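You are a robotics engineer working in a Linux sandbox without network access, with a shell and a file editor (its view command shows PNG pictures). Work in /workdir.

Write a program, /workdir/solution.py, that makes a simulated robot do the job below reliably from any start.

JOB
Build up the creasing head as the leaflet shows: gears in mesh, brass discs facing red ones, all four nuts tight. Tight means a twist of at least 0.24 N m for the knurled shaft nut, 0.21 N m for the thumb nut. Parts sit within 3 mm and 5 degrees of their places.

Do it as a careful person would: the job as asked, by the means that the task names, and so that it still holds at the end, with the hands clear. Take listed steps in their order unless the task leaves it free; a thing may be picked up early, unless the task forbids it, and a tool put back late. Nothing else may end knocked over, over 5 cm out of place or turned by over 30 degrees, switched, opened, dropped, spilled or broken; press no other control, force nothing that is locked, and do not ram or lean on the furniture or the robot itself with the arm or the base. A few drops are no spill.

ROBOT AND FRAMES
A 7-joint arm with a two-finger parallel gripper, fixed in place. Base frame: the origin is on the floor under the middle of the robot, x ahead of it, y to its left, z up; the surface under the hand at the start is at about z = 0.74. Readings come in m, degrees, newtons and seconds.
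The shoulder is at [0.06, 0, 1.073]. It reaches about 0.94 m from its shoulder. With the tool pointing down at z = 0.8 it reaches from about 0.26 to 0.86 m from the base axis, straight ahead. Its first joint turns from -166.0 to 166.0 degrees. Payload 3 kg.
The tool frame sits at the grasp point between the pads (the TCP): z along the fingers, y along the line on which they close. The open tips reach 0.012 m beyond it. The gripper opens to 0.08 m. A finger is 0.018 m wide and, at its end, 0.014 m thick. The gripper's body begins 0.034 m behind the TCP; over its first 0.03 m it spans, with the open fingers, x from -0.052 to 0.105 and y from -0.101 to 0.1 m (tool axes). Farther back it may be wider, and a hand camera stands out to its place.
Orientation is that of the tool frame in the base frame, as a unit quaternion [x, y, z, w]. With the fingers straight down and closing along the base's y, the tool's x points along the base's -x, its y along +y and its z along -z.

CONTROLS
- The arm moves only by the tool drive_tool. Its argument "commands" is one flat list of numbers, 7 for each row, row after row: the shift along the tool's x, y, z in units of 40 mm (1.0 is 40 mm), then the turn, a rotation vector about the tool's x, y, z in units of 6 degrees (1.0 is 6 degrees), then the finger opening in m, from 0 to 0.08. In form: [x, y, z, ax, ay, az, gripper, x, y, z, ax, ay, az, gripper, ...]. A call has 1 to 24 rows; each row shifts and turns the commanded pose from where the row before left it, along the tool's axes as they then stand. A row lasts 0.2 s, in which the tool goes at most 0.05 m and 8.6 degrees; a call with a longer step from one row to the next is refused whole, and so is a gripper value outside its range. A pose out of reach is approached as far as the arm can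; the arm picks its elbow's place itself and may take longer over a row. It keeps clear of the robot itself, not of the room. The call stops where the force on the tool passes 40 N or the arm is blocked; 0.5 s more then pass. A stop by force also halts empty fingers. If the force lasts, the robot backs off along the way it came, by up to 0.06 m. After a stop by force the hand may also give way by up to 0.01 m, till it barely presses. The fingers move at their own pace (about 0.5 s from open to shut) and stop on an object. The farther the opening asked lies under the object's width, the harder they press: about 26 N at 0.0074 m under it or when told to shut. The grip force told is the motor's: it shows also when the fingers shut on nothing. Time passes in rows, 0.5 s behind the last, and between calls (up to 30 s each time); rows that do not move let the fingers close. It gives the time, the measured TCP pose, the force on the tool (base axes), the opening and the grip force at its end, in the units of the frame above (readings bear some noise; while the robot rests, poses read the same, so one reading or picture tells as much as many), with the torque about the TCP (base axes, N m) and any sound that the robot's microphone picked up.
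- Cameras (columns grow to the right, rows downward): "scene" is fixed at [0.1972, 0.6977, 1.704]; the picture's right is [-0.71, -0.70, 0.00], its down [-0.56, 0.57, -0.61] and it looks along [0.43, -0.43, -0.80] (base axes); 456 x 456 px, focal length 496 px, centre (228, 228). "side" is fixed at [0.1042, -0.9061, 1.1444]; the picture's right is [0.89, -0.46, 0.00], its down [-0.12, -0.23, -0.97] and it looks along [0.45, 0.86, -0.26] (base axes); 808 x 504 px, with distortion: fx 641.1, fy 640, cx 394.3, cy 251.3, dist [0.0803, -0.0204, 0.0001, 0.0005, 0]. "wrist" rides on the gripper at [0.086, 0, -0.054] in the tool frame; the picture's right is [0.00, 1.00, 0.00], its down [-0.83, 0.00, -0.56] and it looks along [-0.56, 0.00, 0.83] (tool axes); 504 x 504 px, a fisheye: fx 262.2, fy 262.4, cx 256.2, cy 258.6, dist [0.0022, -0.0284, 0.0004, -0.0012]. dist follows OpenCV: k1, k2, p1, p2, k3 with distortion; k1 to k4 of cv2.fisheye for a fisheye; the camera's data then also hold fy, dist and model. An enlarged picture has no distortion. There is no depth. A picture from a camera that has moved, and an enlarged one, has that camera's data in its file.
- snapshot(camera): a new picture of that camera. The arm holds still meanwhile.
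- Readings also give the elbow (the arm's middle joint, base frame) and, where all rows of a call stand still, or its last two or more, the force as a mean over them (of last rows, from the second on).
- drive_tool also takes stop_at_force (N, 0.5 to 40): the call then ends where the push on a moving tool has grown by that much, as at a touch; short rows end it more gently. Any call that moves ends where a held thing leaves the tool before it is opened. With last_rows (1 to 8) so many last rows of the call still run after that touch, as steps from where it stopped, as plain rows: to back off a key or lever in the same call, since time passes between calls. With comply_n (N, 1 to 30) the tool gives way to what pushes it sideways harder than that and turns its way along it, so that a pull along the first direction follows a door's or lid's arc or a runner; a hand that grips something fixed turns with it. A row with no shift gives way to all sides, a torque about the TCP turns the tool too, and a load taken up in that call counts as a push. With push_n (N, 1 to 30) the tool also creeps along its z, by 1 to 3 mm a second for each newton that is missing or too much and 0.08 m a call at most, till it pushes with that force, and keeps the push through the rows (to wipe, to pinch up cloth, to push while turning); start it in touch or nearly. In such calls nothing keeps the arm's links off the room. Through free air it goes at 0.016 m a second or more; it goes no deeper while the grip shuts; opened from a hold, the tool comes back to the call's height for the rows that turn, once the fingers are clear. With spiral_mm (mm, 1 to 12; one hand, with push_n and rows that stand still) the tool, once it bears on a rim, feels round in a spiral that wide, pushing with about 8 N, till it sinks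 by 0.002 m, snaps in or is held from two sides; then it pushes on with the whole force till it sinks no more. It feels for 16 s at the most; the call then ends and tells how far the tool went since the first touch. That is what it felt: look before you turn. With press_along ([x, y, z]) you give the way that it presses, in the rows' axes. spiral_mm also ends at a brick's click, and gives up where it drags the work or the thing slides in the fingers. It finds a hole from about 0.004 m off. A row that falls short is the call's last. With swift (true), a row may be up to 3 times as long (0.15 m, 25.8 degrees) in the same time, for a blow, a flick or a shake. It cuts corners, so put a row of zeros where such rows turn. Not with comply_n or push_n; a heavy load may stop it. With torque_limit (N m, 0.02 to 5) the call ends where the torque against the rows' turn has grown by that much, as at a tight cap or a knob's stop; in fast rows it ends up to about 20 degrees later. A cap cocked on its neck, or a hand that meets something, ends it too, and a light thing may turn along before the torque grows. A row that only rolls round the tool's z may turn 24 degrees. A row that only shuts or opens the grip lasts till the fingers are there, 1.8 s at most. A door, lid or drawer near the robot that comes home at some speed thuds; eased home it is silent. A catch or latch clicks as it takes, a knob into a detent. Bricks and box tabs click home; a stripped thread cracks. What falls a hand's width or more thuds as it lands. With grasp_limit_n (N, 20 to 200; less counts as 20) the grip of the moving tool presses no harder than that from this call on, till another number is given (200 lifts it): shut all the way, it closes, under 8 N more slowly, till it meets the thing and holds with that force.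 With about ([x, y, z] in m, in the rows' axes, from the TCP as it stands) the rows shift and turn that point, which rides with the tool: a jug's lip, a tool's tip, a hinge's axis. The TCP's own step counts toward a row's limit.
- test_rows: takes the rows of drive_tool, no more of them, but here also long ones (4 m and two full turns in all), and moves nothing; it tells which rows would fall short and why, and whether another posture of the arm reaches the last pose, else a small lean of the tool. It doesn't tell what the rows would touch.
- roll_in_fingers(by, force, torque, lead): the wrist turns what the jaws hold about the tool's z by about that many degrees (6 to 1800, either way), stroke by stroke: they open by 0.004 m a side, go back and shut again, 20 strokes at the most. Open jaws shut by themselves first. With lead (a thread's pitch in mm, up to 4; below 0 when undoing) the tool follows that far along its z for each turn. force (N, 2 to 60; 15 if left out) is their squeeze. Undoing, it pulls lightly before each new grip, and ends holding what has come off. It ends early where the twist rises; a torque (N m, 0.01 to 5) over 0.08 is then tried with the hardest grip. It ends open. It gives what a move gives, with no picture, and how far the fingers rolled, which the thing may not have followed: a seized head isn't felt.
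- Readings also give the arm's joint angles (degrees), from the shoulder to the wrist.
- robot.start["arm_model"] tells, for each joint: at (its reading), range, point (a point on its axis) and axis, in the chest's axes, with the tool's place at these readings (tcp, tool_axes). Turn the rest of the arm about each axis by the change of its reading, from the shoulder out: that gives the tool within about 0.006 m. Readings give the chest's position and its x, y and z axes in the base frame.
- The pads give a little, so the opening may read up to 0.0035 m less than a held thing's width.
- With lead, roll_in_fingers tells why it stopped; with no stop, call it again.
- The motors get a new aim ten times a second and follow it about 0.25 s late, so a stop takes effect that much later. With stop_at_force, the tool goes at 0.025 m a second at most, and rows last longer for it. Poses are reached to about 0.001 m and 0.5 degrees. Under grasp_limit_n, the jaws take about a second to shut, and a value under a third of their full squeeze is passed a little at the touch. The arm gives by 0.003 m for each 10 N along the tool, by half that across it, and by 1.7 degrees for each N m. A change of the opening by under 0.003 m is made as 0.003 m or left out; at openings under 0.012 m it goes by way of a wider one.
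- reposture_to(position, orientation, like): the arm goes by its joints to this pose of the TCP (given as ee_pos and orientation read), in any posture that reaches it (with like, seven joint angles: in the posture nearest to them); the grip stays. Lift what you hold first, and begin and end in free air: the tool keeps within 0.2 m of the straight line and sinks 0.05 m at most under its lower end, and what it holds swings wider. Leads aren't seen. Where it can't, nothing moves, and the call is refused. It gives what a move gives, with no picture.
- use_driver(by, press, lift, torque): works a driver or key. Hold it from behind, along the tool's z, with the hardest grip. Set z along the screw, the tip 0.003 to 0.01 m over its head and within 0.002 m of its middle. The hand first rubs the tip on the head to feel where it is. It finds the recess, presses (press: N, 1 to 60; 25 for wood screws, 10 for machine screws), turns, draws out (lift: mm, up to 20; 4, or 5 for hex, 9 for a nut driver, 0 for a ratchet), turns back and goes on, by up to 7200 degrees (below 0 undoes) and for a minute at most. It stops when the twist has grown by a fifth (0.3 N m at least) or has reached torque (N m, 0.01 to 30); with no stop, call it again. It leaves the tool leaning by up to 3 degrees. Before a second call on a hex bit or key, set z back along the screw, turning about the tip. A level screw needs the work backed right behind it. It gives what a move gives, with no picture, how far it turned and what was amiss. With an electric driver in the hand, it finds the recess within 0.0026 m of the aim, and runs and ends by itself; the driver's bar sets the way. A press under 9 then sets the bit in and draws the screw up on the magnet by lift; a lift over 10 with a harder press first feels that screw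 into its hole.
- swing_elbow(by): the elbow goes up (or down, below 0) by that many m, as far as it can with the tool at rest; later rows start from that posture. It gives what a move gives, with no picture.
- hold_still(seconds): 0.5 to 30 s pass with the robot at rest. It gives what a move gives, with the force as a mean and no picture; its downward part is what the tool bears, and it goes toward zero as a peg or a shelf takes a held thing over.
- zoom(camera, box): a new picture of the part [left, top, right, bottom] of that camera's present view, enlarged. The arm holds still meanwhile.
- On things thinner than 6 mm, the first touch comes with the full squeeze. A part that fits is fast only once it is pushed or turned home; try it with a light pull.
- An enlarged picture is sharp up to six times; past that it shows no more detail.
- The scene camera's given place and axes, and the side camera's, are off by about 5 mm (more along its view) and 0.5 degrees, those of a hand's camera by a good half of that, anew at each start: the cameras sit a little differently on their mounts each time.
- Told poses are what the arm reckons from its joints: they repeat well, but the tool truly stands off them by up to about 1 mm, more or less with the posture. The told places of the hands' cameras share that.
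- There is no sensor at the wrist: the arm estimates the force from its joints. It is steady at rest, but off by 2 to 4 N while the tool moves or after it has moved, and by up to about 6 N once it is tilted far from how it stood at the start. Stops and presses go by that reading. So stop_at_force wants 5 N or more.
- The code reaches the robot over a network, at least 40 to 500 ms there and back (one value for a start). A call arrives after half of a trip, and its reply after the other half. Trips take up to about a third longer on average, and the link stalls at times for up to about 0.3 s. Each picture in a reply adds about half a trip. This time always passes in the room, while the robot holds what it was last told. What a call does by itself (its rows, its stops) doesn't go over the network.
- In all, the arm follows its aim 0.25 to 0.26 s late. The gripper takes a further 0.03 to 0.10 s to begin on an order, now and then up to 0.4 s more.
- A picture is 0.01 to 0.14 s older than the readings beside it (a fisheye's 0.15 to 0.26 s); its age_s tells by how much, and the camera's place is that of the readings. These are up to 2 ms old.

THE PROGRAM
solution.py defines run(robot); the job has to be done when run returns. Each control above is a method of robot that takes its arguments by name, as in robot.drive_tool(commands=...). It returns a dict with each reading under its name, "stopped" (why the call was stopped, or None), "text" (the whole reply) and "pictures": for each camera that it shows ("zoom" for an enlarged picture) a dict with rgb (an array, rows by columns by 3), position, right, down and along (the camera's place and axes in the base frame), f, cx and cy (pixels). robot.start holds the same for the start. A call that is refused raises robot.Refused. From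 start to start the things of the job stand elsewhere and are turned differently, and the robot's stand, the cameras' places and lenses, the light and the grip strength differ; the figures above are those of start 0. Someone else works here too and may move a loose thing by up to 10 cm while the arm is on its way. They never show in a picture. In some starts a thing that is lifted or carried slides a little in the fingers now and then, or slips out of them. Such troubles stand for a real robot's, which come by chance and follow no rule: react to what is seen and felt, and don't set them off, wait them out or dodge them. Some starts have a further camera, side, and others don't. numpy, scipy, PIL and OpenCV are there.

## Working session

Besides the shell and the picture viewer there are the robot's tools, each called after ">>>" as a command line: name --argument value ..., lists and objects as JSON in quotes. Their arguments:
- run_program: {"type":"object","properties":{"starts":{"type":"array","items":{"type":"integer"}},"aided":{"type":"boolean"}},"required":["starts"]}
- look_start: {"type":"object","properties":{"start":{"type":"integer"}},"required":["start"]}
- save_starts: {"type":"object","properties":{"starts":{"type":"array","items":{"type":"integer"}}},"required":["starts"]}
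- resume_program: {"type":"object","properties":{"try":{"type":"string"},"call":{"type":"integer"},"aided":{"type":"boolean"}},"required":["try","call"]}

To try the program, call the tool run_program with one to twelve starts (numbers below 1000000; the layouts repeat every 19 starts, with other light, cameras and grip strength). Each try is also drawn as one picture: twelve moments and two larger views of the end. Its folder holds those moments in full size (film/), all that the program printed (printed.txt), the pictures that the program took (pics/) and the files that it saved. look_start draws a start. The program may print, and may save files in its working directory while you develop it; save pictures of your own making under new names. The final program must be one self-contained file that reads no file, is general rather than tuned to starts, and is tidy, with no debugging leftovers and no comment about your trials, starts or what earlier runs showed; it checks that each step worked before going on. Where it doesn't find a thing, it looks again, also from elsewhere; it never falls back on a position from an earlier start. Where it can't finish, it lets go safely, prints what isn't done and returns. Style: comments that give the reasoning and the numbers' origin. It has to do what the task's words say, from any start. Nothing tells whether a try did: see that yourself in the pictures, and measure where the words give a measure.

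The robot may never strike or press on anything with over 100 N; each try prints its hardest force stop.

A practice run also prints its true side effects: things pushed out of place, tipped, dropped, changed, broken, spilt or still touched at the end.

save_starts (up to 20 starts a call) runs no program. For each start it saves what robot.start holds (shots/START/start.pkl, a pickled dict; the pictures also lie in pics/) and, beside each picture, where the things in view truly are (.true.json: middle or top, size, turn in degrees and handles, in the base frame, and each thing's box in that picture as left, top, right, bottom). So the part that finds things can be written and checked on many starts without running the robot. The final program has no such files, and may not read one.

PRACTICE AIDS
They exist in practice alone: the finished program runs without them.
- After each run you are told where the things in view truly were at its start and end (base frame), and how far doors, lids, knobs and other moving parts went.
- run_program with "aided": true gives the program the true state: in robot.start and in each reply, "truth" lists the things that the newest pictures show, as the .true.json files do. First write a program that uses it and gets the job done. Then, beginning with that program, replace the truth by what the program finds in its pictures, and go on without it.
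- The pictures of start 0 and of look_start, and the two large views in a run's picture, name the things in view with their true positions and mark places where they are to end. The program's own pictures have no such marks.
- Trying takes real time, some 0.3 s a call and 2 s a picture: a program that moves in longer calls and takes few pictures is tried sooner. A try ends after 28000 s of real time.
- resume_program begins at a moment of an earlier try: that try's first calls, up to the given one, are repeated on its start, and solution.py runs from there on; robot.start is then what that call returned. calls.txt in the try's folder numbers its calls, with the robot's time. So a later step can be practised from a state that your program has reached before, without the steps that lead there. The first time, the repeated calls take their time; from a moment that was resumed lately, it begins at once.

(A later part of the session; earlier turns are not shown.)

```bash
cd /workdir && wc -l src/*.py && cat mk.sh && cat src/a_view.py src/b_edges.py
```

```text
   87 src/a_view.py
  113 src/b_edges.py
   84 src/c_body.py
  263 src/d_things.py
   28 src/dev.py
  186 src/e_bench.py
  145 src/f_arm.py
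   94 src/g_shapes.py
   65 src/h_base.py
  493 src/i_job.py
   68 src/z_dev.py
 1626 total
#!/bin/bash
# usage: mk.sh 'extra python lines'
cd /workdir; cat src/[a-i]_*.py src/dev.py src/z_dev.py > solution.py; echo "$1" >> solution.py; python3 -m py_compile solution.py && echo ok
import time
from dataclasses import dataclass, replace

import cv2
import numpy as np
from scipy.ndimage import gaussian_filter1d
from scipy.spatial.transform import Rotation

MM = 0.001
UP = np.array([0.0, 0.0, 1.0])


def unit(v):
    return v / np.maximum(np.linalg.norm(v, axis=-1, keepdims=True), 1e-12)


def cross(a, b):
    """Many times quicker than numpy's for one pair of vectors."""
    return np.array([a[1] * b[2] - a[2] * b[1], a[2] * b[0] - a[0] * b[2], a[0] * b[1] - a[1] * b[0]])


def turn(axis, degrees):
    return Rotation.from_euler(axis, degrees, degrees=True).as_matrix()


def wrap(degrees, period=360.0):
    return (degrees + period / 2) % period - period / 2


class View:
    """A picture with its camera. `mount` corrects the told pose: a shift and a
    rotation vector, both in the camera's own axes."""

    def __init__(self, picture, mount=None):
        self.picture = picture
        self.rgb = np.asarray(picture["rgb"], np.float32)
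        self.focal = np.array([picture["f"], picture.get("fy", picture["f"])], float)
        # Pixel k spans k..k+1 in the told figures, but OpenCV puts its middle at k.
        self.centre = np.array([picture["cx"], picture["cy"]], float) - 0.5
        self.model = picture.get("model")
        self.dist = np.asarray(picture.get("dist", np.zeros(5)), float)
        told = np.array([picture["right"], picture["down"], picture["along"]], float)
        self.told_axes = Rotation.from_matrix(told).as_matrix()
        self.told_eye = np.array(picture["position"], float)
        self.set_mount(np.zeros(6) if mount is None else mount)

    def set_mount(self, mount):
        self.eye = self.told_eye + mount[:3] @ self.told_axes
        self.axes = Rotation.from_rotvec(mount[3:]).as_matrix() @ self.told_axes

    def project(self, points):
        """Pixels of points in the base frame; far outside for what the lens can't see."""
        q = (np.asarray(points, float) - self.eye) @ self.axes.T
        k = self.dist
        if self.model == "fisheye":
            off = np.maximum(np.hypot(q[..., 0], q[..., 1]), 1e-9)
            angle = np.arctan2(off, q[..., 2])
            a2 = angle ** 2
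            gain = angle * (1 + a2 * (k[0] + a2 * (k[1] + a2 * (k[2] + a2 * k[3])))) / off
            seen = angle < 1.08
        else:
            gain = 1 / np.maximum(q[..., 2], 1e-6)
            r2 = np.minimum((q[..., 0] ** 2 + q[..., 1] ** 2) * gain ** 2, 9.0)
            seen = r2 < (2.0 if self.model else 9.0)
            gain = gain * (1 + r2 * (k[0] + r2 * k[1]))
        return np.where(seen[..., None], q[..., :2] * gain[..., None] * self.focal + self.centre, -1e4)

    def holds(self, pixels, margin=1.0):
        size = np.array(self.rgb.shape[1::-1]) - 1
        return np.all((pixels >= margin) & (pixels <= size - margin), axis=-1)

    def sample(self, pixels):
        grid = np.asarray(pixels, np.float32)
        grid = grid[None] if grid.ndim == 2 else grid
        colours = cv2.remap(self.rgb, grid, None, cv2.INTER_LINEAR, borderMode=cv2.BORDER_REPLICATE)
        return colours.reshape(np.shape(pixels)[:-1] + (3,))

    def colours(self, points):
        """The colours at points in the base frame, and which of them are in the picture."""
        pixels = self.project(points)
        return self.sample(pixels), self.holds(pixels)


def tint(rgb):
    """Log red/green, log blue/green and log brightness: light and colour cast only shift these."""
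    log = np.log(np.maximum(rgb, 0) + 6.0)
    return np.stack([log[..., 0] - log[..., 1], log[..., 2] - log[..., 1], log.mean(-1)], -1)


# ---------------------------------------------------------------- fitting outlines
# An outline is a list of (points, tangents, outward, key): sample points on an edge, the
# edge's direction, the way out of the body, and the RGB direction in which the colour
# should change on the way out (None: any change counts).

BRIGHTER = np.ones(3) / np.sqrt(3)
LESS_RED = np.array([-0.9, 0.3, 0.3])


def segment(start, end, outward, key=None, count=8):
    start, end = np.asarray(start, float), np.asarray(end, float)
    points = start + np.linspace(0.12, 0.88, count)[:, None] * (end - start)
    return points, np.tile(unit(end - start), (count, 1)), np.tile(outward, (count, 1)), key


def arc(middle, radius, angles, key=None, axes=np.eye(3)):
    """Part of a circle round the z of `axes`; a negative radius is the rim of a hole."""
    cos, sin = np.cos(angles)[:, None], np.sin(angles)[:, None]
    radial = cos * axes[:, 0] + sin * axes[:, 1]
    return middle + abs(radius) * radial, cos * axes[:, 1] - sin * axes[:, 0], np.sign(radius) * radial, key


def flanks(foot, radius, low, high, eye, key=None, count=12):
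    """The two lines where an upright cylinder ends as seen from `eye`."""
    towards = (eye - foot) * [1, 1, 0]
    sine = min(radius / np.linalg.norm(towards), 0.95)
    towards = unit(towards)
    lines = []
    for side in (-1, 1):
        out = sine * towards + side * np.sqrt(1 - sine ** 2) * np.cross(UP, towards)
        lines.append(segment(foot + radius * out + low * UP, foot + radius * out + high * UP, out, key, count))
    return lines


def in_picture(view, outline):
    """Each sample's pixel, the outward normal there, and its colour key."""
    points, tangents, outward = (np.concatenate([edge[k] for edge in outline]) for k in range(3))
    keys = np.concatenate([np.broadcast_to(np.zeros(3) if edge[3] is None else edge[3], edge[0].shape)
                           for edge in outline])
    pixels = view.project(points)
    along = unit(view.project(points + 1e-4 * tangents) - pixels)
    normals = np.stack([along[:, 1], -along[:, 0]], 1)
    normals *= np.sign(np.sum(normals * (view.project(points + 1e-4 * outward) - pixels), 1))[:, None]
    return pixels, normals, keys


def edge_profiles(view, pixels, normals, keys, reach):
    """How sharply the colour changes at each offset (px) along each normal."""
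    offsets = np.arange(-np.ceil(reach) - 1, np.ceil(reach) + 1.25, 0.5)
    line = pixels[:, None] + offsets[:, None] * normals[:, None]
    across = np.stack([-normals[:, 1], normals[:, 0]], 1)[:, None]
    rgb = sum(view.sample(line + shift * across) for shift in (-1, 0, 1)) / 3
    slope = gaussian_filter1d(rgb, 2.0, axis=1, order=1, mode="nearest")
    keyed = np.einsum("nok,nk->no", slope, keys)
    return offsets, np.where(keys.any(1)[:, None], np.maximum(keyed, 0), np.linalg.norm(slope, axis=2))


def find_edges(view, outline, reach):
    """The pixels of the picture's edges nearest the outline, their normals and weights."""
    pixels, normals, keys = in_picture(view, outline)
    offsets, strength = edge_profiles(view, pixels, normals, keys, reach)
    inner = strength[:, 1:-1]
    peaks = (inner > strength[:, :-2]) & (inner >= strength[:, 2:])
    best = np.argmax(inner * peaks * np.exp(-(offsets[1:-1] / reach) ** 2), 1)
    row = np.arange(len(best))
    left, top, right = (strength[row, best + k] for k in range(3))
    offset = offsets[best + 1] + 0.25 * (left - right) / np.minimum(left - 2 * top + right, -1e-6)
    # The grain makes slopes of about 0.5 grey levels a step; from 3 on an edge counts fully.
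    weight = np.clip((top - 0.5) / 2.5, 0, 1) * peaks[row, best] * view.holds(pixels, 3)
    return pixels + np.clip(offset, -reach, reach)[:, None] * normals, normals, weight


def edge_scores(view, points, normals, blur):
    """For each row of points, how well the picture has edges there that run the right way.
    Faint edges count nearly as much as strong ones."""
    blur = max(blur, 1.0)
    smooth, pixels = cv2.GaussianBlur(view.rgb, (0, 0), blur), np.float32(view.project(points))
    dx, dy = (cv2.remap(cv2.Sobel(smooth, -1, *order, scale=blur / 8), pixels, None, cv2.INTER_LINEAR)
              for order in ((1, 0), (0, 1)))
    x, y = np.float32(normals.T[..., None])
    across, along = np.linalg.norm(dx * x + dy * y, axis=-1), np.linalg.norm(dy * x - dx * y, axis=-1)
    return np.mean((across - along) / (across + along + 8), 1)


def fit_outlines(model, guess, spread, reaches):
    """Moves the parameters till the outlines of model(parameters), a list of (view, outline),
    lie on the pictures' edges. `spread` is how far each may be expected off its guess.
    Gives the parameters and, for each view, which samples found their edge."""
    guess, spread = np.asarray(guess, float), np.asarray(spread, float)
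    scaled = np.zeros(len(guess))

    def misses(values):
        return np.concatenate([
            np.sum((view.project(np.concatenate([edge[0] for edge in outline])) - target) * normals, 1)
            for (view, outline), (target, normals, _) in zip(model(guess + spread * values), found)])

    for reach in reaches:
        found = [find_edges(view, outline, reach) for view, outline in model(guess + spread * scaled)]
        trust = np.concatenate([weight for _, _, weight in found])
        miss = misses(scaled)
        slopes = np.stack([(misses(scaled + 1e-3 * row) - miss) / 1e-3 for row in np.eye(len(guess))], 1)
        slopes[trust == 0] = 0
        step = np.zeros(len(guess))
        for _ in range(8):
            # Edges of other things are outliers: their weight falls off with the miss.
            weight = trust / (1 + ((miss + slopes @ step) / (0.3 * reach)) ** 2) ** 2
            normal = (slopes.T * weight) @ slopes + np.eye(len(guess))
            step = np.linalg.solve(normal, -(slopes.T * weight) @ miss - scaled)
        scaled += step
    hits = (np.abs(misses(scaled)) < 0.6 * reaches[-1]) & (trust > 0.2)
    return guess + spread * scaled, np.split(hits, np.cumsum([len(f[2]) for f in found])[:-1])
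```

```bash
cd /workdir && cat src/c_body.py src/d_things.py
```

```text
# ---------------------------------------------------------------- the robot's body
def facing(yaw, tilt=0.0):
    """Tool axes with the fingers down. At yaw 0 the hand's camera is on the robot's side; the
    tilt turns about the closing line, so the pads stay upright, and lifts the camera."""
    return turn("z", yaw) @ np.diag([-1.0, 1.0, -1.0]) @ turn("y", tilt)


# Boxes (x from, x to, y from, y to, z from, z to, radius of the edges along z) in mm, measured
# in pictures of the arm. HAND is in the tool's axes. WRIST and FOREARM have their origin where
# joints 5 and 6 cross, z along joint 6, and x towards the tool's axis or along the forearm.
HAND = MM * np.array([
    (-21, 21, -101, 101, -55, -34, 0), (-27, 27, -102, 102, -80, -55, 0),
    (-32, 32, -103, 103, -106, -80, 0), (-52, -25, -16, 16, -82, -38, 0),
    (72, 107, -14, 14, -83, -46, 0), (20, 90, -5, 5, -98, -64, 0),
    (-44, 44, -44, 44, -290, -105, 44), (-34, 34, -88, 0, -148, -105, 12),
    (-14, 14, 0, 104, -127, -100, 0)])
WRIST = MM * np.array([(-50, 100, -50, 50, -45, 45, 50), (10, 60, 0, 57, -44, 44, 0)])
FOREARM = MM * np.array([(-50, 50, -50, 50, 40, 90, 50), (-47, 47, -47, 47, 90, 131, 47),
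                         (-230, 0, -40, 40, 45, 128, 0), (-400, -150, -56, 56, -56, 90, 0)])
FINGER = MM * np.array([(-9, 9, 0, 14, -6, 12, 0), (-10, 10, 0, 20, -16, -6, 0),
                        (-11, 11, 4, 27, -34, -16, 0)])
OPEN = 0.08
TIP_LENGTH = 13.3 * MM     # shut fingers touch the table with the TCP this far above it
TIP_GAP = 0.4 * MM
# The links' lengths in robot.start["arm_model"].
UPPER_ARM, LOWER_ARM, ELBOW_OFFSET, WRIST_OFFSET, TOOL_LENGTH = 0.316, 0.384, 0.0825, 0.088, 0.207
LONGEST_REACH = 0.714      # shoulder to wrist; at 0.719 the arm is straight and loses its elbow


def posture(shoulder, place, axes, swivel):
    """The frames of wrist and forearm, or None if out of reach. The swivel is how many degrees
    the elbow stands off its highest place, round the line from shoulder to wrist."""
    upper, lower = np.hypot(UPPER_ARM, ELBOW_OFFSET), np.hypot(LOWER_ARM, ELBOW_OFFSET)
    z = axes[:, 2]
    hub = place - TOOL_LENGTH * z
    forearm = unit(hub - shoulder)
    ahead = unit(forearm * [1, 1, 0])
    for _ in range(6):
        # Joint 7 stands on the far side of the wrist, also where the forearm hangs straight down.
        out = forearm - (forearm @ z) * z
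        out = unit(np.sign(out @ ahead) * out + 0.02 * (ahead - (ahead @ z) * z))
        wrist = hub - WRIST_OFFSET * out
        reach = np.linalg.norm(wrist - shoulder)
        line = (wrist - shoulder) / reach
        dip = np.arccos(min((lower ** 2 + reach ** 2 - upper ** 2) / (2 * lower * reach), 1.0))
        dip += np.arctan2(ELBOW_OFFSET, LOWER_ARM)
        up = unit(UP - line[2] * line)
        elbow = np.cos(np.radians(swivel)) * up + np.sin(np.radians(swivel)) * cross(line, up)
        forearm = np.cos(dip) * line - np.sin(dip) * elbow
    # Joint 7 cannot stand between 119 and 151 degrees; 8 more are kept free on each side.
    roll = np.degrees(np.arctan2(out @ axes[:, 1], -out @ axes[:, 0]))
    if not 0.22 < reach < LONGEST_REACH or out @ ahead < 0.5 or 111 < roll < 159:
        return None
    pin = cross(out, z)
    return [(wrist, np.stack([x, cross(pin, x), pin], 1)) for x in (out, forearm)]


def fingers(opening):
    boxes = FINGER + np.array([0, 0, 1, 1, 0, 0, 0]) * opening / 2
    mirrored = boxes.copy()
    mirrored[:, 2:4] = -boxes[:, 3:1:-1]
    return np.concatenate([boxes, mirrored])


def gap(boxes, origin, axes, points):
    """The least distance from the boxes to the points; below 0 if one is inside."""
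    low, high, radius, far = boxes[:, :6:2], boxes[:, 1:6:2], boxes[:, 6], 0.03
    points = (points - origin) @ axes
    points = points[np.all((points > low.min(0) - far) & (points < high.max(0) + far), 1)]
    if not len(points):
        return far
    over = np.abs(points[:, None] - (high + low) / 2) - (high - low) / 2
    x, y = over[..., 0] + radius, over[..., 1] + radius
    flat = np.hypot(np.maximum(x, 0), np.maximum(y, 0)) + np.minimum(np.maximum(x, y), 0) - radius
    z = over[..., 2]
    return np.min(np.hypot(np.maximum(flat, 0), np.maximum(z, 0)) + np.minimum(np.maximum(flat, z), 0))


def lowest(boxes, origin, axes):
    """The height of the boxes' lowest corner."""
    ends = boxes[:, :6].reshape(-1, 3, 2) * axes[2][:, None]
    return origin[2] + ends.min(2).sum(1).min()


# ---------------------------------------------------------------- the things of the job
class Kind:
    """A kind of part. `colour` bounds its tint, less the table's: from, to for each channel.
    `wall` is its outside from the underside up, as (radius, height) in mm."""

    def __init__(self, name, colour, wall, bore):
        self.name, self.colour, self.bore = name, colour, bore * MM
        self.radius, self.height = np.max(wall, 0) * MM
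        self.profile = wall + [(bore + 1, wall[-1][1]), (bore, wall[-1][1] - 1)]


def drum(radius, height, chamfer, *between):
    return [(radius - chamfer, 0), (radius, chamfer), *between, (radius, height - chamfer), (radius - chamfer, height)]


# Sizes and tints as measured in the hand camera's pictures. Shadows change the first two
# channels by under 0.05, so they pass for none of these.
GEAR = Kind("drive gear", (-0.25, 0.03, 0.11, 0.42, -1.5, 0.9), [(27.5, 0), (27.5, 12)], 8.3)
BLUE = Kind("short blue spacer", (-2, -0.15, 0.38, 2, -3, 2), drum(14, 12, 0.6), 8.3)
YELLOW = Kind("long yellow spacer", (-0.05, 0.4, -3, -0.55, -3, 2), drum(14, 28, 0.6), 8.3)
GREEN = Kind("medium green spacer", (-2, -0.3, -2, -0.12, -3, 2), drum(14, 20, 0.6), 8.3)
BRASS = Kind("brass disc", (-0.03, 0.4, -1.1, -0.22, -3, 2), drum(22, 14, 0.5, (22, 5), (24.4, 7.3), (22, 9)), 8.3)
RED = Kind("red disc", (0.45, 3, -0.3, 0.5, -3, 2), drum(24.4, 14, 0.5, (24.4, 4.5), (21.5, 7), (24.4, 9.5)), 8.3)
SHAFT_NUT = Kind("shaft nut", (-0.2, 0.03, 0.05, 0.4, -1.0, 1.0), drum(16.9, 14, 1), 6.1)
THUMB_NUT = Kind("thumb nut", (-0.3, 0.08, 0.07, 0.5, -4, -0.45), drum(13.9, 14, 1), 4.3)
BAR = Kind("bridge bar", (-0.7, -0.2, -0.1, 0.25, -3, 2), [(15, 0), (15, 12)], 5)
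TOOTH, TOOTH_FLANK, GEAR_GROOVE = 18.0, MM * np.array([(22.3, 2.1), (27.5, 0.65)]), 19.5 * MM
BAR_HOLES = MM * np.array([(-92, 6), (-25, 6), (25, 6), (92, 6)])
RINGS = (GEAR, BLUE, YELLOW, GREEN, BRASS, RED, SHAFT_NUT, THUMB_NUT)
BAR_HALF = 110 * MM
PAPER, LEAFLET_HALF, LEAFLET_HEIGHT, LEAFLET_LEAN = (-0.12, 0.06, 0.06, 0.3, -0.05, 1.0), 0.215, 0.31, np.radians(30)

# The base, in its own frame: y along the row of uprights towards the yellow label, x away
# from the labels, z up from the table.
PLATE_HALF, PLATE_RIM, PLATE_TOP = MM * np.array([50.1, 115.1]), 12.5 * MM, 15.3 * MM
TAB_HALF, TAB_TOP = MM * np.array([11, 138]), 8 * MM
LABEL_X, LABEL_Y = MM * np.array([-46.15, -33.85]), MM * np.array([6.85, 43.2])
WASHER_RADIUS, WASHER_RIM, WASHER_TOP, STACK_TOP = 14 * MM, 18.1 * MM, 20 * MM, 134 * MM
SHAFT_Y, SHAFT_RADIUS, SHAFT_TIP, SHAFT_TOP = 25 * MM, 8 * MM, 3.5 * MM, 174 * MM
POST_Y, POST_RADIUS, POST_TOP = 92 * MM, 8.7 * MM, 158.8 * MM
STUD_RADIUS, STUD_TIP, STUD_TOP = 4 * MM, 2.8 * MM, 186 * MM


@dataclass(eq=False)
class Part:
    """A part on the table: the middle of its underside, and for the bar its direction.
    `doubt` is how far off the place may be."""
    kind: Kind
    place: np.ndarray
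    doubt: float
    yaw: float = 0.0


class Frame:
    """A place on the table and a direction."""

    def __init__(self, origin, yaw):
        self.origin, self.yaw, self.axes = np.array(origin, float), yaw, turn("z", yaw)

    def at(self, x, y, z):
        return self.origin + np.stack(np.broadcast_arrays(x, y, z), -1) @ self.axes.T

    def local(self, points):
        return (points - self.origin) @ self.axes


class Base(Frame):
    def hides(self, eye, points, stack_top):
        """Which points lie on the base or behind it, as seen from `eye`."""
        eye, points = self.local(eye), self.local(points)
        rays = points - eye
        hidden = np.zeros(points.shape[:-1], bool)
        for z in (0.0, PLATE_TOP):
            foot = np.abs(eye + rays * ((z - eye[2]) / rays[..., 2:]))[..., :2] - 2 * MM
            hidden |= np.all(foot < PLATE_HALF, -1) | np.all(foot < TAB_HALF, -1)
        columns = [(POST_Y, POST_RADIUS + 1 * MM, STUD_TOP), (SHAFT_Y, SHAFT_RADIUS, SHAFT_TOP),
                   (SHAFT_Y, RED.radius + 1 * MM, stack_top)]
        flat = rays[..., :2]
        for y, radius, top in columns:
            for side in (-1, 1):
                offset = np.array([0, side * y]) - eye[:2]
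                share = flat @ offset / np.maximum(np.sum(flat ** 2, -1), 1e-9)
                share = np.clip(share, (top - eye[2]) / rays[..., 2], 1)
                hidden |= np.linalg.norm(flat * share[..., None] - offset, axis=-1) < radius + 2 * MM
        return hidden


def floor_grid(x, y, z):
    gx, gy = np.meshgrid(x, y, indexing="ij")
    return np.stack([gx, gy, np.full_like(gx, z)], -1)


def hand_hides(eye, points, place, axes, opening):
    """Which points the palm or a finger covers in the hand camera's picture."""
    eye, rays = (eye - place) @ axes, (points - eye) @ axes
    back = np.maximum(-rays[..., 0], 1e-6)
    hidden = eye[2] + rays[..., 2] * (eye[0] - 23 * MM) / back < -30 * MM
    for x in np.linspace(-12, 12, 5) * MM:
        y, z = (eye[k] + rays[..., k] * (eye[0] - x) / back for k in (1, 2))
        outside = np.abs(y) - opening / 2
        hidden |= (z < 14 * MM) & (outside > -5 * MM) & (outside < np.clip(24 * MM - z, 17 * MM, 31 * MM))
    return hidden


def likeness(colour, tints):
    """0 to 1: how well the tints lie within the colour's bounds, with soft borders."""
    low, high = np.array(colour[::2], np.float32), np.array(colour[1::2], np.float32)
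    inside = np.minimum(tints - low, high - tints) / np.float32([0.06, 0.06, 0.3])
    return np.clip(inside.min(-1) + 0.5, 0, 1)


def annulus(inner, outer, step):
    reach = np.arange(-np.ceil(outer / step), np.ceil(outer / step) + 1) * step
    radius = np.hypot(*np.meshgrid(reach, reach))
    return np.clip(np.minimum(radius - inner, outer - radius) / step + 0.5, 0, 1)


class Plan:
    """A picture redrawn as seen from straight above, in tints less the table's own."""
    STEP = 2 * MM
    LEVEL = 7 * MM      # half the height of most parts: there they show in place from any side

    def __init__(self, view, middle, half, hides):
        self.view = view
        span = np.arange(-half, half, self.STEP)
        self.grid = floor_grid(middle[0] + span, middle[1] + span, middle[2] + self.LEVEL)
        rgb, seen = view.colours(self.grid)
        rays = unit(self.grid - view.eye)
        self.seen = seen & (rays @ view.axes[2] > 0.56) & (rays[..., 2] < -0.36) & ~hides(self.grid)
        self.tints = cv2.GaussianBlur(tint(rgb), (0, 0), 0.6)
        # The table fills most of the picture below the hand; its light varies from place to place.
        steep = self.seen & (rays[..., 2] < -0.7)
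        self.usual = usual = np.median(self.tints[steep if steep.any() else self.seen], 0)
        table = np.float32(self.seen & self.like_table(self.tints - usual, 0.07))
        share = cv2.blur(table, (61, 61))[..., None]
        self.tints -= (cv2.blur(self.tints * table[..., None], (61, 61)) + 0.01 * usual) / (share + 0.01)
        self.table = self.seen & self.like_table(self.tints, 0.06)

    @staticmethod
    def like_table(tints, slack):
        return np.all(np.abs(tints[..., :2]) < slack, -1) & (np.abs(tints[..., 2]) < 0.7)

    def at(self, points):
        """Which of the points are in view, and which of them are bare table."""
        cells = np.rint((points - self.grid[0, 0])[..., :2] / self.STEP).astype(int)
        inside = np.all((cells >= 0) & (cells < len(self.grid)), -1)
        cells = tuple(np.moveaxis(cells * inside[..., None], -1, 0))
        return self.seen[cells] & inside, self.table[cells] & inside

    def mean(self, values, kernel, window=np.s_[:, :]):
        """The mean over the kernel's seen cells, and their share."""
        seen, kernel = np.float32(self.seen[window]), np.float32(kernel / kernel.sum())
        share = cv2.filter2D(seen, -1, kernel, borderType=cv2.BORDER_CONSTANT)
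        total = cv2.filter2D(values[window] * seen, -1, kernel, borderType=cv2.BORDER_CONSTANT)
        return total / np.maximum(share, 0.05), share

    def match(self, kind, like, cell):
        """Slides the ring's outline, drawn out as its height shows from here, round a cell.
        Gives the best score and the ring's place."""
        slant = (self.grid[cell] - self.view.eye)[:2] / (self.view.eye[2] - self.grid[cell][2])
        foot, top = -self.LEVEL * slant, (kind.height - self.LEVEL) * slant
        size = int((kind.radius + np.linalg.norm(top)) / self.STEP) + 6
        offsets = floor_grid(*[np.arange(-size, size + 1) * self.STEP] * 2, 0.0)[..., :2]
        share = np.clip((offsets - foot) @ (top - foot) / max(np.sum((top - foot) ** 2), 1e-9), 0, 1)
        out = np.linalg.norm(offsets - foot - share[..., None] * (top - foot), axis=-1) - kind.radius
        body = (out < -2 * MM) & (np.linalg.norm(offsets - top, axis=-1) > kind.bore + 1 * MM)
        rim = (out > 2 * MM) & (out < 7 * MM)
        window = tuple(slice(max(c - size - 10, 0), c + size + 11) for c in cell)
        inner, seen = self.mean(like, body, window)
        outer, seen_rim = self.mean(self.table, rim, window)
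        score = inner * outer * np.clip(seen / 0.8, 0, 1) * np.clip(seen_rim / 0.6, 0, 1)
        score = cv2.GaussianBlur(score, (0, 0), 0.8)
        score *= np.linalg.norm(self.grid[window] - self.grid[cell], axis=-1) < 20 * MM
        best = np.unravel_index(np.argmax(score), score.shape)
        return score[best], self.grid[window][best] - self.LEVEL * UP

    def doubt(self, place, score):
        """About how far off a place found in this picture is: a pixel's span, more if it fits badly."""
        ray = place - self.view.eye
        return (ray @ ray / -ray[2] / self.view.focal[0] + 0.5 * MM) / score ** 2

    def rings(self):
        """The rings in view: patches of a kind's colour and size, with bare table round them."""
        found = []
        for kind in RINGS:
            like = likeness(kind.colour, self.tints)
            inner, share = self.mean(like, annulus(kind.bore, 0.9 * kind.radius, self.STEP))
            outer, _ = self.mean(like, annulus(kind.radius + 2 * MM, kind.radius + 8 * MM, self.STEP))
            rough = cv2.GaussianBlur((inner - outer) * np.clip(share / 0.7, 0, 1), (0, 0), 0.8)
            for cell in np.argwhere((rough == cv2.dilate(rough, np.ones((15, 15)))) & (rough > 0.35)):
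                score, place = self.match(kind, like, tuple(cell))
                if score > 0.6:
                    found.append(Part(kind, place, self.doubt(place, score)))
        return distinct(found)

    def bars(self):
        """The bar, if all of it is in view."""
        like = np.uint8((likeness(BAR.colour, self.tints) > 0.5) & self.seen)
        count, labels, stats, _ = cv2.connectedComponentsWithStats(like)
        found = []
        for label in np.flatnonzero(stats[1:count, 4] * self.STEP ** 2 > 0.8 * BAR_HALF * 2 * BAR.radius) + 1:
            points = self.grid[labels == label]
            middle = points.mean(0)
            along, across = np.linalg.svd(points - middle, full_matrices=False)[2][:2]
            ends, sides = (np.percentile((points - middle) @ way, [0.3, 99.7]) for way in (along, across))
            if abs(np.ptp(ends) - 2 * BAR_HALF - 5 * MM) < 15 * MM and np.ptp(sides) < 55 * MM:
                place = middle + ends.mean() * along - self.LEVEL * UP
                found.append(Part(BAR, place, self.doubt(place, 0.8), np.degrees(np.arctan2(along[1], along[0]))))
        return found


def distinct(parts):
    """Of parts found at one place, the surest."""
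    kept = []
    for part in sorted(parts, key=lambda part: part.doubt):
        if all(np.linalg.norm(part.place - other.place) > 0.7 * (part.kind.radius + other.kind.radius)
               for other in kept):
            kept.append(part)
    return kept


def on_leaflet(along, up):
    """Points on the leaflet's face, in its own frame: an A3 sheet that leans back by 30 degrees."""
    along, up = np.broadcast_arrays(along, up)
    return np.stack([up * np.sin(LEAFLET_LEAN), along, up * np.cos(LEAFLET_LEAN)], -1).reshape(-1, 3)


def leaflet_hides(leaflet, eye, points):
    """Which points lie under the leaflet and its stand, or behind it, with 12 mm to spare."""
    x, y, _ = np.moveaxis(leaflet.local(points), -1, 0)
    face = leaflet.axes @ turn("y", np.degrees(LEAFLET_LEAN))
    eye, rays = (eye - leaflet.origin) @ face, (points - eye) @ face
    share = -eye[0] / np.where(np.abs(rays[..., :1]) > 1e-9, rays[..., :1], 1e-9)
    _, along, up = np.moveaxis(eye + share * rays, -1, 0)
    half = LEAFLET_HALF + 12 * MM
    behind = (np.abs(along) < half) & (up < LEAFLET_HEIGHT + 12 * MM) & (np.abs(share[..., 0] - 0.5) < 0.5)
    return behind | (x > 0) & (np.abs(y) < half)


def find_leaflet(plans, base):
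    """The leaflet's frame, or None: where white paper lies just inside its edges and not outside."""
    def border(inset):
        half, low = LEAFLET_HALF - inset, np.linspace(0.02, 0.18, 7)
        return np.concatenate([on_leaflet(np.linspace(-half, half, 14), inset),
                               on_leaflet(-half, low), on_leaflet(half, low)])

    strips = np.concatenate([border(inset * MM) for inset in (4, 12, -4, -12)])
    best, score = np.array([0.2, 0.0, 0.0]), 0.0
    for span, step in (((0.12, 0.51, 24), (0.012, 0.015, 4)), ((0.012, 0.021, 4), (0.003, 0.003, 1))):
        tries = np.stack(np.meshgrid(*[np.arange(-s, s + d / 2, d) for s, d in zip(span, step)]), -1)
        tries = tries.reshape(-1, 3) + best
        points = base.at(*tries.T[:2], 0)[:, None] + strips @ turn("z", base.yaw + tries[:, 2:]).swapaxes(1, 2)
        white, count = np.zeros(points.shape[:2]), np.zeros(points.shape[:2])
        for plan in plans:
            rgb, seen = plan.view.colours(points)
            white += seen * likeness(PAPER, tint(rgb) - plan.usual)
            count += seen
        inside, outside = np.split(white / np.maximum(count, 1), 2, 1)
        scores = inside.mean(1) - outside.mean(1)
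        best, score = tries[np.argmax(scores)], scores.max()
    return Frame(base.at(*best[:2], 0), base.yaw + best[2]) if score > 0.3 else None
```

```bash
cd /workdir && cat src/e_bench.py src/f_arm.py
```

```text
# ---------------------------------------------------------------- room for the hand
FRONT_STEP = 5 * MM
FRONT_X, FRONT_Y = np.arange(-0.4, -0.08, FRONT_STEP), np.arange(-0.4, 0.4, FRONT_STEP)


def column(foot, radius, low, high):
    """Points on an upright cylinder, under 6 mm apart round it and 12 mm apart along it."""
    angles = np.linspace(0, 2 * np.pi, int(radius / MM) + 4, endpoint=False)
    rim = foot + radius * np.stack([np.cos(angles), np.sin(angles), 0 * angles], 1)
    return (rim + np.arange(high, low, -12 * MM)[:, None, None] * UP).reshape(-1, 3)


def slab(frame, half, top):
    """Points on the upper edges of a block."""
    x, y = (np.linspace(-h, h, int(h / (3 * MM)) + 2) for h in half)
    return np.concatenate([frame.at(x, side * half[1], top) for side in (-1, 1)]
                          + [frame.at(side * half[0], y, top) for side in (-1, 1)])


@dataclass(frozen=True)
class Grasp:
    """How the hand stands at a part. In tight spots it may stay higher by `lift`, or stand
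    off along the closing line by `aside`, so that one finger draws the part in."""
    yaw: float
    tilt: float = 0.0
    opening: float = OPEN
    lift: float = 0.0
    aside: float = 0.0

    @property
    def axes(self):
        return facing(self.yaw, self.tilt)

    @property
    def plain(self):
        return not (self.tilt or self.lift or self.aside)

    def place(self, spot):
        """The TCP with the pads' ends round `spot` and their lowest corner just off the table."""
        _, y, z = self.axes.T
        height = -z[2] * TIP_LENGTH + np.hypot(*z[:2]) * 9 * MM + TIP_GAP + self.lift
        return spot - 6 * MM * z * [1, 1, 0] + self.aside * y + height * UP


class Bench:
    """What is known of the table: the base, how far it is built up, the leaflet, the parts."""

    def __init__(self, base, shoulder):
        self.base, self.shoulder, self.swivel = base, shoulder, 0.0
        self.leaflet = None
        self.parts = []
        self.stack = {-1: WASHER_TOP, 1: WASHER_TOP}
        self.bridged = False
        self.bare = np.zeros((len(FRONT_X), len(FRONT_Y)), bool)

    @property
    def front(self):
        """The table in front of the base; `bare` tells where it was last seen so."""
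        return self.base.at(FRONT_X[:, None], FRONT_Y, 0)

    def take_in(self, plan):
        """Brings the list of parts up to date with a new picture."""
        found = plan.rings() + plan.bars()

        def outdated(old):
            for new in found:
                apart = np.linalg.norm(new.place - old.place)
                if old.kind is new.kind and (old.kind is BAR or apart < 1.5 * old.kind.radius):
                    return apart > 1.5 * new.doubt or new.doubt < 1.3 * old.doubt
            seen, bare = plan.at(column(old.place, 0.75 * old.kind.radius, 0, 1 * MM))
            return bare.sum() > 0.6 * len(seen)

        self.parts = distinct([part for part in self.parts if not outdated(part)] + found)
        seen, bare = plan.at(self.front)
        self.bare[seen] = bare[seen]

    def hides(self, eye, points):
        hidden = self.base.hides(eye, points, max(self.stack.values()))
        return hidden | leaflet_hides(self.leaflet, eye, points) if self.leaflet else hidden

    def free_spots(self, kind, near):
        """Where a part could be put down: in front of the base, within easy reach, with bare
        table all round it. The nearest come first. The bar is to lie along the base."""
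        taken = ~self.bare
        for x, y, _ in self.base.local(self.loose_points()):
            taken[np.abs(FRONT_X - x) < FRONT_STEP] |= np.abs(FRONT_Y - y) < FRONT_STEP
        free = cv2.distanceTransform(np.pad(np.uint8(~taken), 1), cv2.DIST_L2, 5)[1:-1, 1:-1] * FRONT_STEP
        if kind is BAR:
            free = cv2.erode(free, np.ones((1, int(2 * (BAR_HALF - BAR.radius) / FRONT_STEP))))
        spots, free = self.front[::3, ::3].reshape(-1, 3), free[::3, ::3].ravel() - kind.radius
        reach = np.linalg.norm((spots - self.shoulder)[:, :2], axis=1)
        good = (free > 10 * MM) & (reach > 0.36) & (reach < 0.7) & (self.base.local(spots)[:, 0] < -0.14)
        cost = np.linalg.norm(spots - near, axis=1) + 20 * np.maximum(35 * MM - free, 0)
        return spots[good][np.argsort(cost[good])]

    def loose_points(self):
        points = [np.zeros((0, 3))]
        for part in self.parts:
            if part.kind is BAR:
                points.append(slab(Frame(part.place, part.yaw), (BAR_HALF, BAR.radius), BAR.height))
            else:
                points.append(column(part.place, part.kind.radius, 5 * MM, part.kind.height))
        return np.concatenate(points)

    def obstacles(self):
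        """Points on all that stands on the table. Each thing is taken as solid from its top
        down, so a pose that is free can also be reached from straight above."""
        base = self.base
        points = [self.loose_points(), slab(base, PLATE_HALF, PLATE_TOP), slab(base, TAB_HALF, TAB_TOP)]
        for side in (-1, 1):
            shaft, post = base.at(0, side * SHAFT_Y, 0), base.at(0, side * POST_Y, 0)
            points += [column(shaft, SHAFT_RADIUS, PLATE_TOP, SHAFT_TOP),
                       column(shaft, RED.radius, PLATE_TOP, self.stack[side]),
                       column(post, POST_RADIUS, PLATE_TOP, POST_TOP), column(post, STUD_RADIUS, POST_TOP, STUD_TOP)]
            if self.stack[side] > WASHER_TOP:
                points.append(column(shaft, GEAR.radius, WASHER_TOP, WASHER_TOP + GEAR.height))
            if self.bridged:
                points.append(column(post, THUMB_NUT.radius, POST_TOP, STUD_TOP))
        if self.bridged:
            points += [slab(base, (BAR.radius, BAR_HALF), top) for top in np.arange(POST_TOP + BAR.height, 0, -0.02)]
        if self.leaflet:
            face = on_leaflet(np.linspace(-1, 1, 31)[:, None] * LEAFLET_HALF, np.linspace(0, LEAFLET_HEIGHT, 22))
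            points.append(self.leaflet.at(*face.T))
        return np.concatenate(points)

    def room(self, place, axes, opening, points, least=-1.0):
        """How much more room than it needs the robot has at a pose; the sum is cut short once
        that is under `least`. Fingers need 3 mm and the hand 5. A touch of the wrist or forearm
        isn't felt, so they need 5 mm with the elbow 4 degrees to either side as well."""
        room = min(lowest(HAND, place, axes) - self.base.origin[2] - 6 * MM,
                   gap(HAND, place, axes, points) - 5 * MM)
        if room > least:
            room = min(room, gap(fingers(opening), place, axes, points) - 3 * MM)
        for swivel in (self.swivel - 4, self.swivel + 4):
            if room > least:
                links = posture(self.shoulder, place, axes, swivel)
                if links is None:
                    return -1.0
                room = min(room, gap(WRIST, *links[0], points) - 5 * MM, gap(FOREARM, *links[1], points) - 5 * MM)
        return room

    def yaws(self, place, usual, step=7.5):
        """The yaws that the last joint allows there (-209..119 degrees, less a margin), in steps
        from the usual one, the nearest first."""
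        bearing = np.degrees(np.arctan2(*(place - self.shoulder)[1::-1]))
        yaws = usual + step * np.arange(-int(360 / step), int(360 / step) + 1)
        return sorted(yaws[(yaws > bearing - 105) & (yaws < bearing + 195)], key=lambda yaw: abs(yaw - usual))

    def roomiest(self, groups, spot):
        """Goes through groups of grasps, the most wanted first, till one has 3 mm of room to
        spare. A later group has to be clearly better. Gives the grasp, or None, and its room."""
        points = self.obstacles()
        best, most = None, -2.5 * MM
        for group in groups:
            least = most + (1 * MM if best else 0)
            for grasp in group:
                room = self.room(grasp.place(spot), grasp.axes, grasp.opening, points, least)
                if room > least:
                    best, most, least = grasp, room, room + 0.2 * MM
                    if room > 3 * MM:
                        return best, most
            if most > 0.5 * MM and best.plain:
                break
        return best, most

    def grasp(self, part, tried=None):
        """The best way to take a part: upright and deep if that can be done."""
        kind = part.kind
        yaws = self.yaws(part.place, part.yaw, 180) if kind is BAR else self.yaws(part.place, self.base.yaw + 90)
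        openings = [min(2 * kind.radius + extra, OPEN) for extra in (16 * MM, 9 * MM)]
        # The pads keep 6.5 mm of a shallow grasp; the brass disc's rib lies 7 mm under its top.
        shallow = kind.height - (9 * MM if kind is BRASS else 6.5 * MM)
        aside = OPEN / 2 - kind.radius - 6.5 * MM

        def groups():
            if tried:
                yield [tried]
            for lift, asides in ((0, [0]), (shallow, [0]), (shallow, [-aside, aside])):
                for tilt in range(0, 45, 4):
                    yield [Grasp(yaw, sign * tilt, opening, lift, off) for off in asides
                           for opening in ([OPEN] if off else openings)
                           for yaw in yaws for sign in ((1, -1) if tilt else (1,))]

        return self.roomiest(groups(), part.place)


# ---------------------------------------------------------------- moving and looking
class Arm:
    """Drives the tool to poses given as place, yaw and tilt. Rows are relative, so it keeps
    track of the pose, and takes it anew from each picture and after each stop."""

    def __init__(self, robot):
        self.robot, self.reading = robot, robot.start
        self.lens = robot.start["pictures"]["wrist"]
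        self.mount = np.zeros(6)
        self.opening = OPEN
        self.shoulder = np.add(robot.start["arm_model"]["point"][1], robot.start["chest position"])
        self.seats = []
        self.take_reading()
        self.take_pose(View(self.lens))

    def take_reading(self):
        self.place = np.array(self.reading["ee_pos"], float)
        self.axes = Rotation.from_quat(self.reading["orientation"]).as_matrix()

    def take_pose(self, view):
        """The camera's told pose is steadier than the tool's. The mean over all pictures of how
        the two differ is the camera's seat on the hand, and with it one gives the other."""
        self.take_reading()
        self.seats.append(np.vstack([view.told_eye - self.place, view.told_axes]) @ self.axes)
        seat = np.mean(self.seats, 0)
        self.seat = seat[0], Rotation.from_matrix(seat[1:]).as_matrix()
        self.axes = view.told_axes.T @ self.seat[1]
        self.place = view.told_eye - self.axes @ self.seat[0]

    def view_from(self, place, axes):
        """The hand camera as it would stand with the tool at that pose."""
        right, down, along = self.seat[1] @ axes.T
        told = dict(self.lens, position=place + axes @ self.seat[0], right=right, down=down, along=along)
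        return View(told, self.mount)

    def bearing(self, place):
        return np.degrees(np.arctan2(*(place - self.shoulder)[1::-1]))

    @property
    def yaw(self):
        """The yaw as the last joint has it: within 180 degrees of its range's middle."""
        middle = self.bearing(self.place) + 45
        return middle + wrap(np.degrees(np.arctan2(-self.axes[0, 1], self.axes[1, 1])) - middle)

    @property
    def tilt(self):
        return np.degrees(np.arctan2(self.axes[2, 0], -self.axes[2, 2]))

    @property
    def swivel(self):
        """The elbow's swivel, as posture() takes it, from the joint angles."""
        model, turned, shift, pivots = self.robot.start["arm_model"], np.eye(3), np.zeros(3), []
        for at, point, axis, angle in zip(model["at"], model["point"], model["axis"], self.reading["joint angles"]):
            pivots.append(turned @ point + shift)
            step = Rotation.from_rotvec(unit(turned @ axis) * (angle - at), degrees=True).as_matrix()
            turned, shift = step @ turned, step @ (shift - pivots[-1]) + pivots[-1]
        elbow, line = pivots[3] - pivots[1], unit(pivots[4] - pivots[1])
        up = unit(UP - line[2] * line)
        return np.degrees(np.arctan2(elbow @ np.cross(line, up), elbow @ up))

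    @property
    def width(self):
        return self.reading["gripper_width"]

    @property
    def force(self):
        return np.array(self.reading["contact_force"], float)

    @property
    def twist(self):
        return self.reading["torque"][2]

    def follow(self, poses, **options):
        """Goes through (place, axes, opening), a row each. Tells whether it got to the end."""
        for first in range(0, len(poses), 24):
            rows = []
            for place, axes, self.opening in poses[first:first + 24]:
                spin = Rotation.from_matrix(self.axes.T @ axes).as_rotvec(degrees=True)
                rows += [*(place - self.place) @ self.axes / 0.04, *spin / 6, self.opening]
                self.place, self.axes = np.array(place, float), axes
            self.reading = self.robot.drive_tool(commands=[round(float(v), 6) for v in rows], **options)
            if self.reading["stopped"] or any("out of reach" in key for key in self.reading):
                self.take_reading()
                return False
        return True

    def path(self, place, yaw, tilt, step):
        """Poses on the way, curved round the shoulder so that all of them are within reach."""
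        def polar(point):
            return [np.hypot(*(point - self.shoulder)[:2]), self.bearing(point), point[2]]

        start, end = np.array([*polar(self.place), self.yaw, self.tilt]), np.array([*polar(place), yaw, tilt])
        change = end - start
        length = np.linalg.norm([change[0], np.radians(change[1]) * max(start[0], end[0]), change[2]])
        count = int(max(length / step, np.hypot(*change[3:]) / 8.0)) + 1
        return [(self.shoulder * [1, 1, 0] + turn("z", bearing) @ [radius, 0, z], facing(*angles))
                for radius, bearing, z, *angles in start + change * np.arange(1, count + 1)[:, None] / count]

    def move(self, place, yaw=None, tilt=None, opening=None, step=0.048, **options):
        yaw, tilt = self.yaw if yaw is None else yaw, self.tilt if tilt is None else tilt
        opening = self.opening if opening is None else opening
        return self.follow([(*pose, opening) for pose in self.path(place, yaw, tilt, step)], **options)

    def shift(self, by, step=0.048, **options):
        """A straight move that leaves the tool's axes as they are."""
        count = int(np.linalg.norm(by) / step) + 1
        return self.follow([(self.place + by * (k + 1) / count, self.axes, self.opening) for k in range(count)],
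                           **options)

    def grip(self, opening):
        self.follow([(self.place, self.axes, opening)])

    def roll(self, degrees, **options):
        """Turns about the tool's z, clockwise as seen from above, in rows of 24 degrees at most."""
        count = int(abs(degrees) / 23.9) + 1
        turns = turn("z", degrees * np.arange(1, count + 1)[:, None] / count)
        return self.follow([(self.place, self.axes @ turned, self.opening) for turned in turns], **options)

    def lift_elbow(self):
        self.reading = self.robot.swing_elbow(by=0.15)
        self.take_reading()

    def rest(self):
        """Lets the readings settle."""
        self.reading = self.robot.hold_still(seconds=0.5)

    def look(self, points=None):
        """A picture from the hand camera: all of its view, or enlarged round the points."""
        time.sleep(0.3)     # its pictures are up to 0.26 s old
        if points is None:
            picture = self.robot.snapshot(camera="wrist")["pictures"]["wrist"]
        else:
            pixels = self.view_from(self.place, self.axes).project(np.array(points))
            pixels = np.clip(pixels[pixels[:, 0] > -1e3].reshape(-1, 2), 0, 504)
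            middle = (pixels.min(0) + pixels.max(0)) / 2 if len(pixels) else np.full(2, 252.0)
            # Under 84 of the 504 px (six times) nothing is gained.
            half = min(np.abs(pixels - middle).max(initial=39) + 3, 252)
            middle = np.clip(middle, half, 504 - half)
            box = [int(v) for v in (*(middle - half), *(middle + half))]
            picture = self.robot.zoom(camera="wrist", box=box)["pictures"]["zoom"]
        view = View(picture, self.mount)
        self.take_pose(view)
        return view
```

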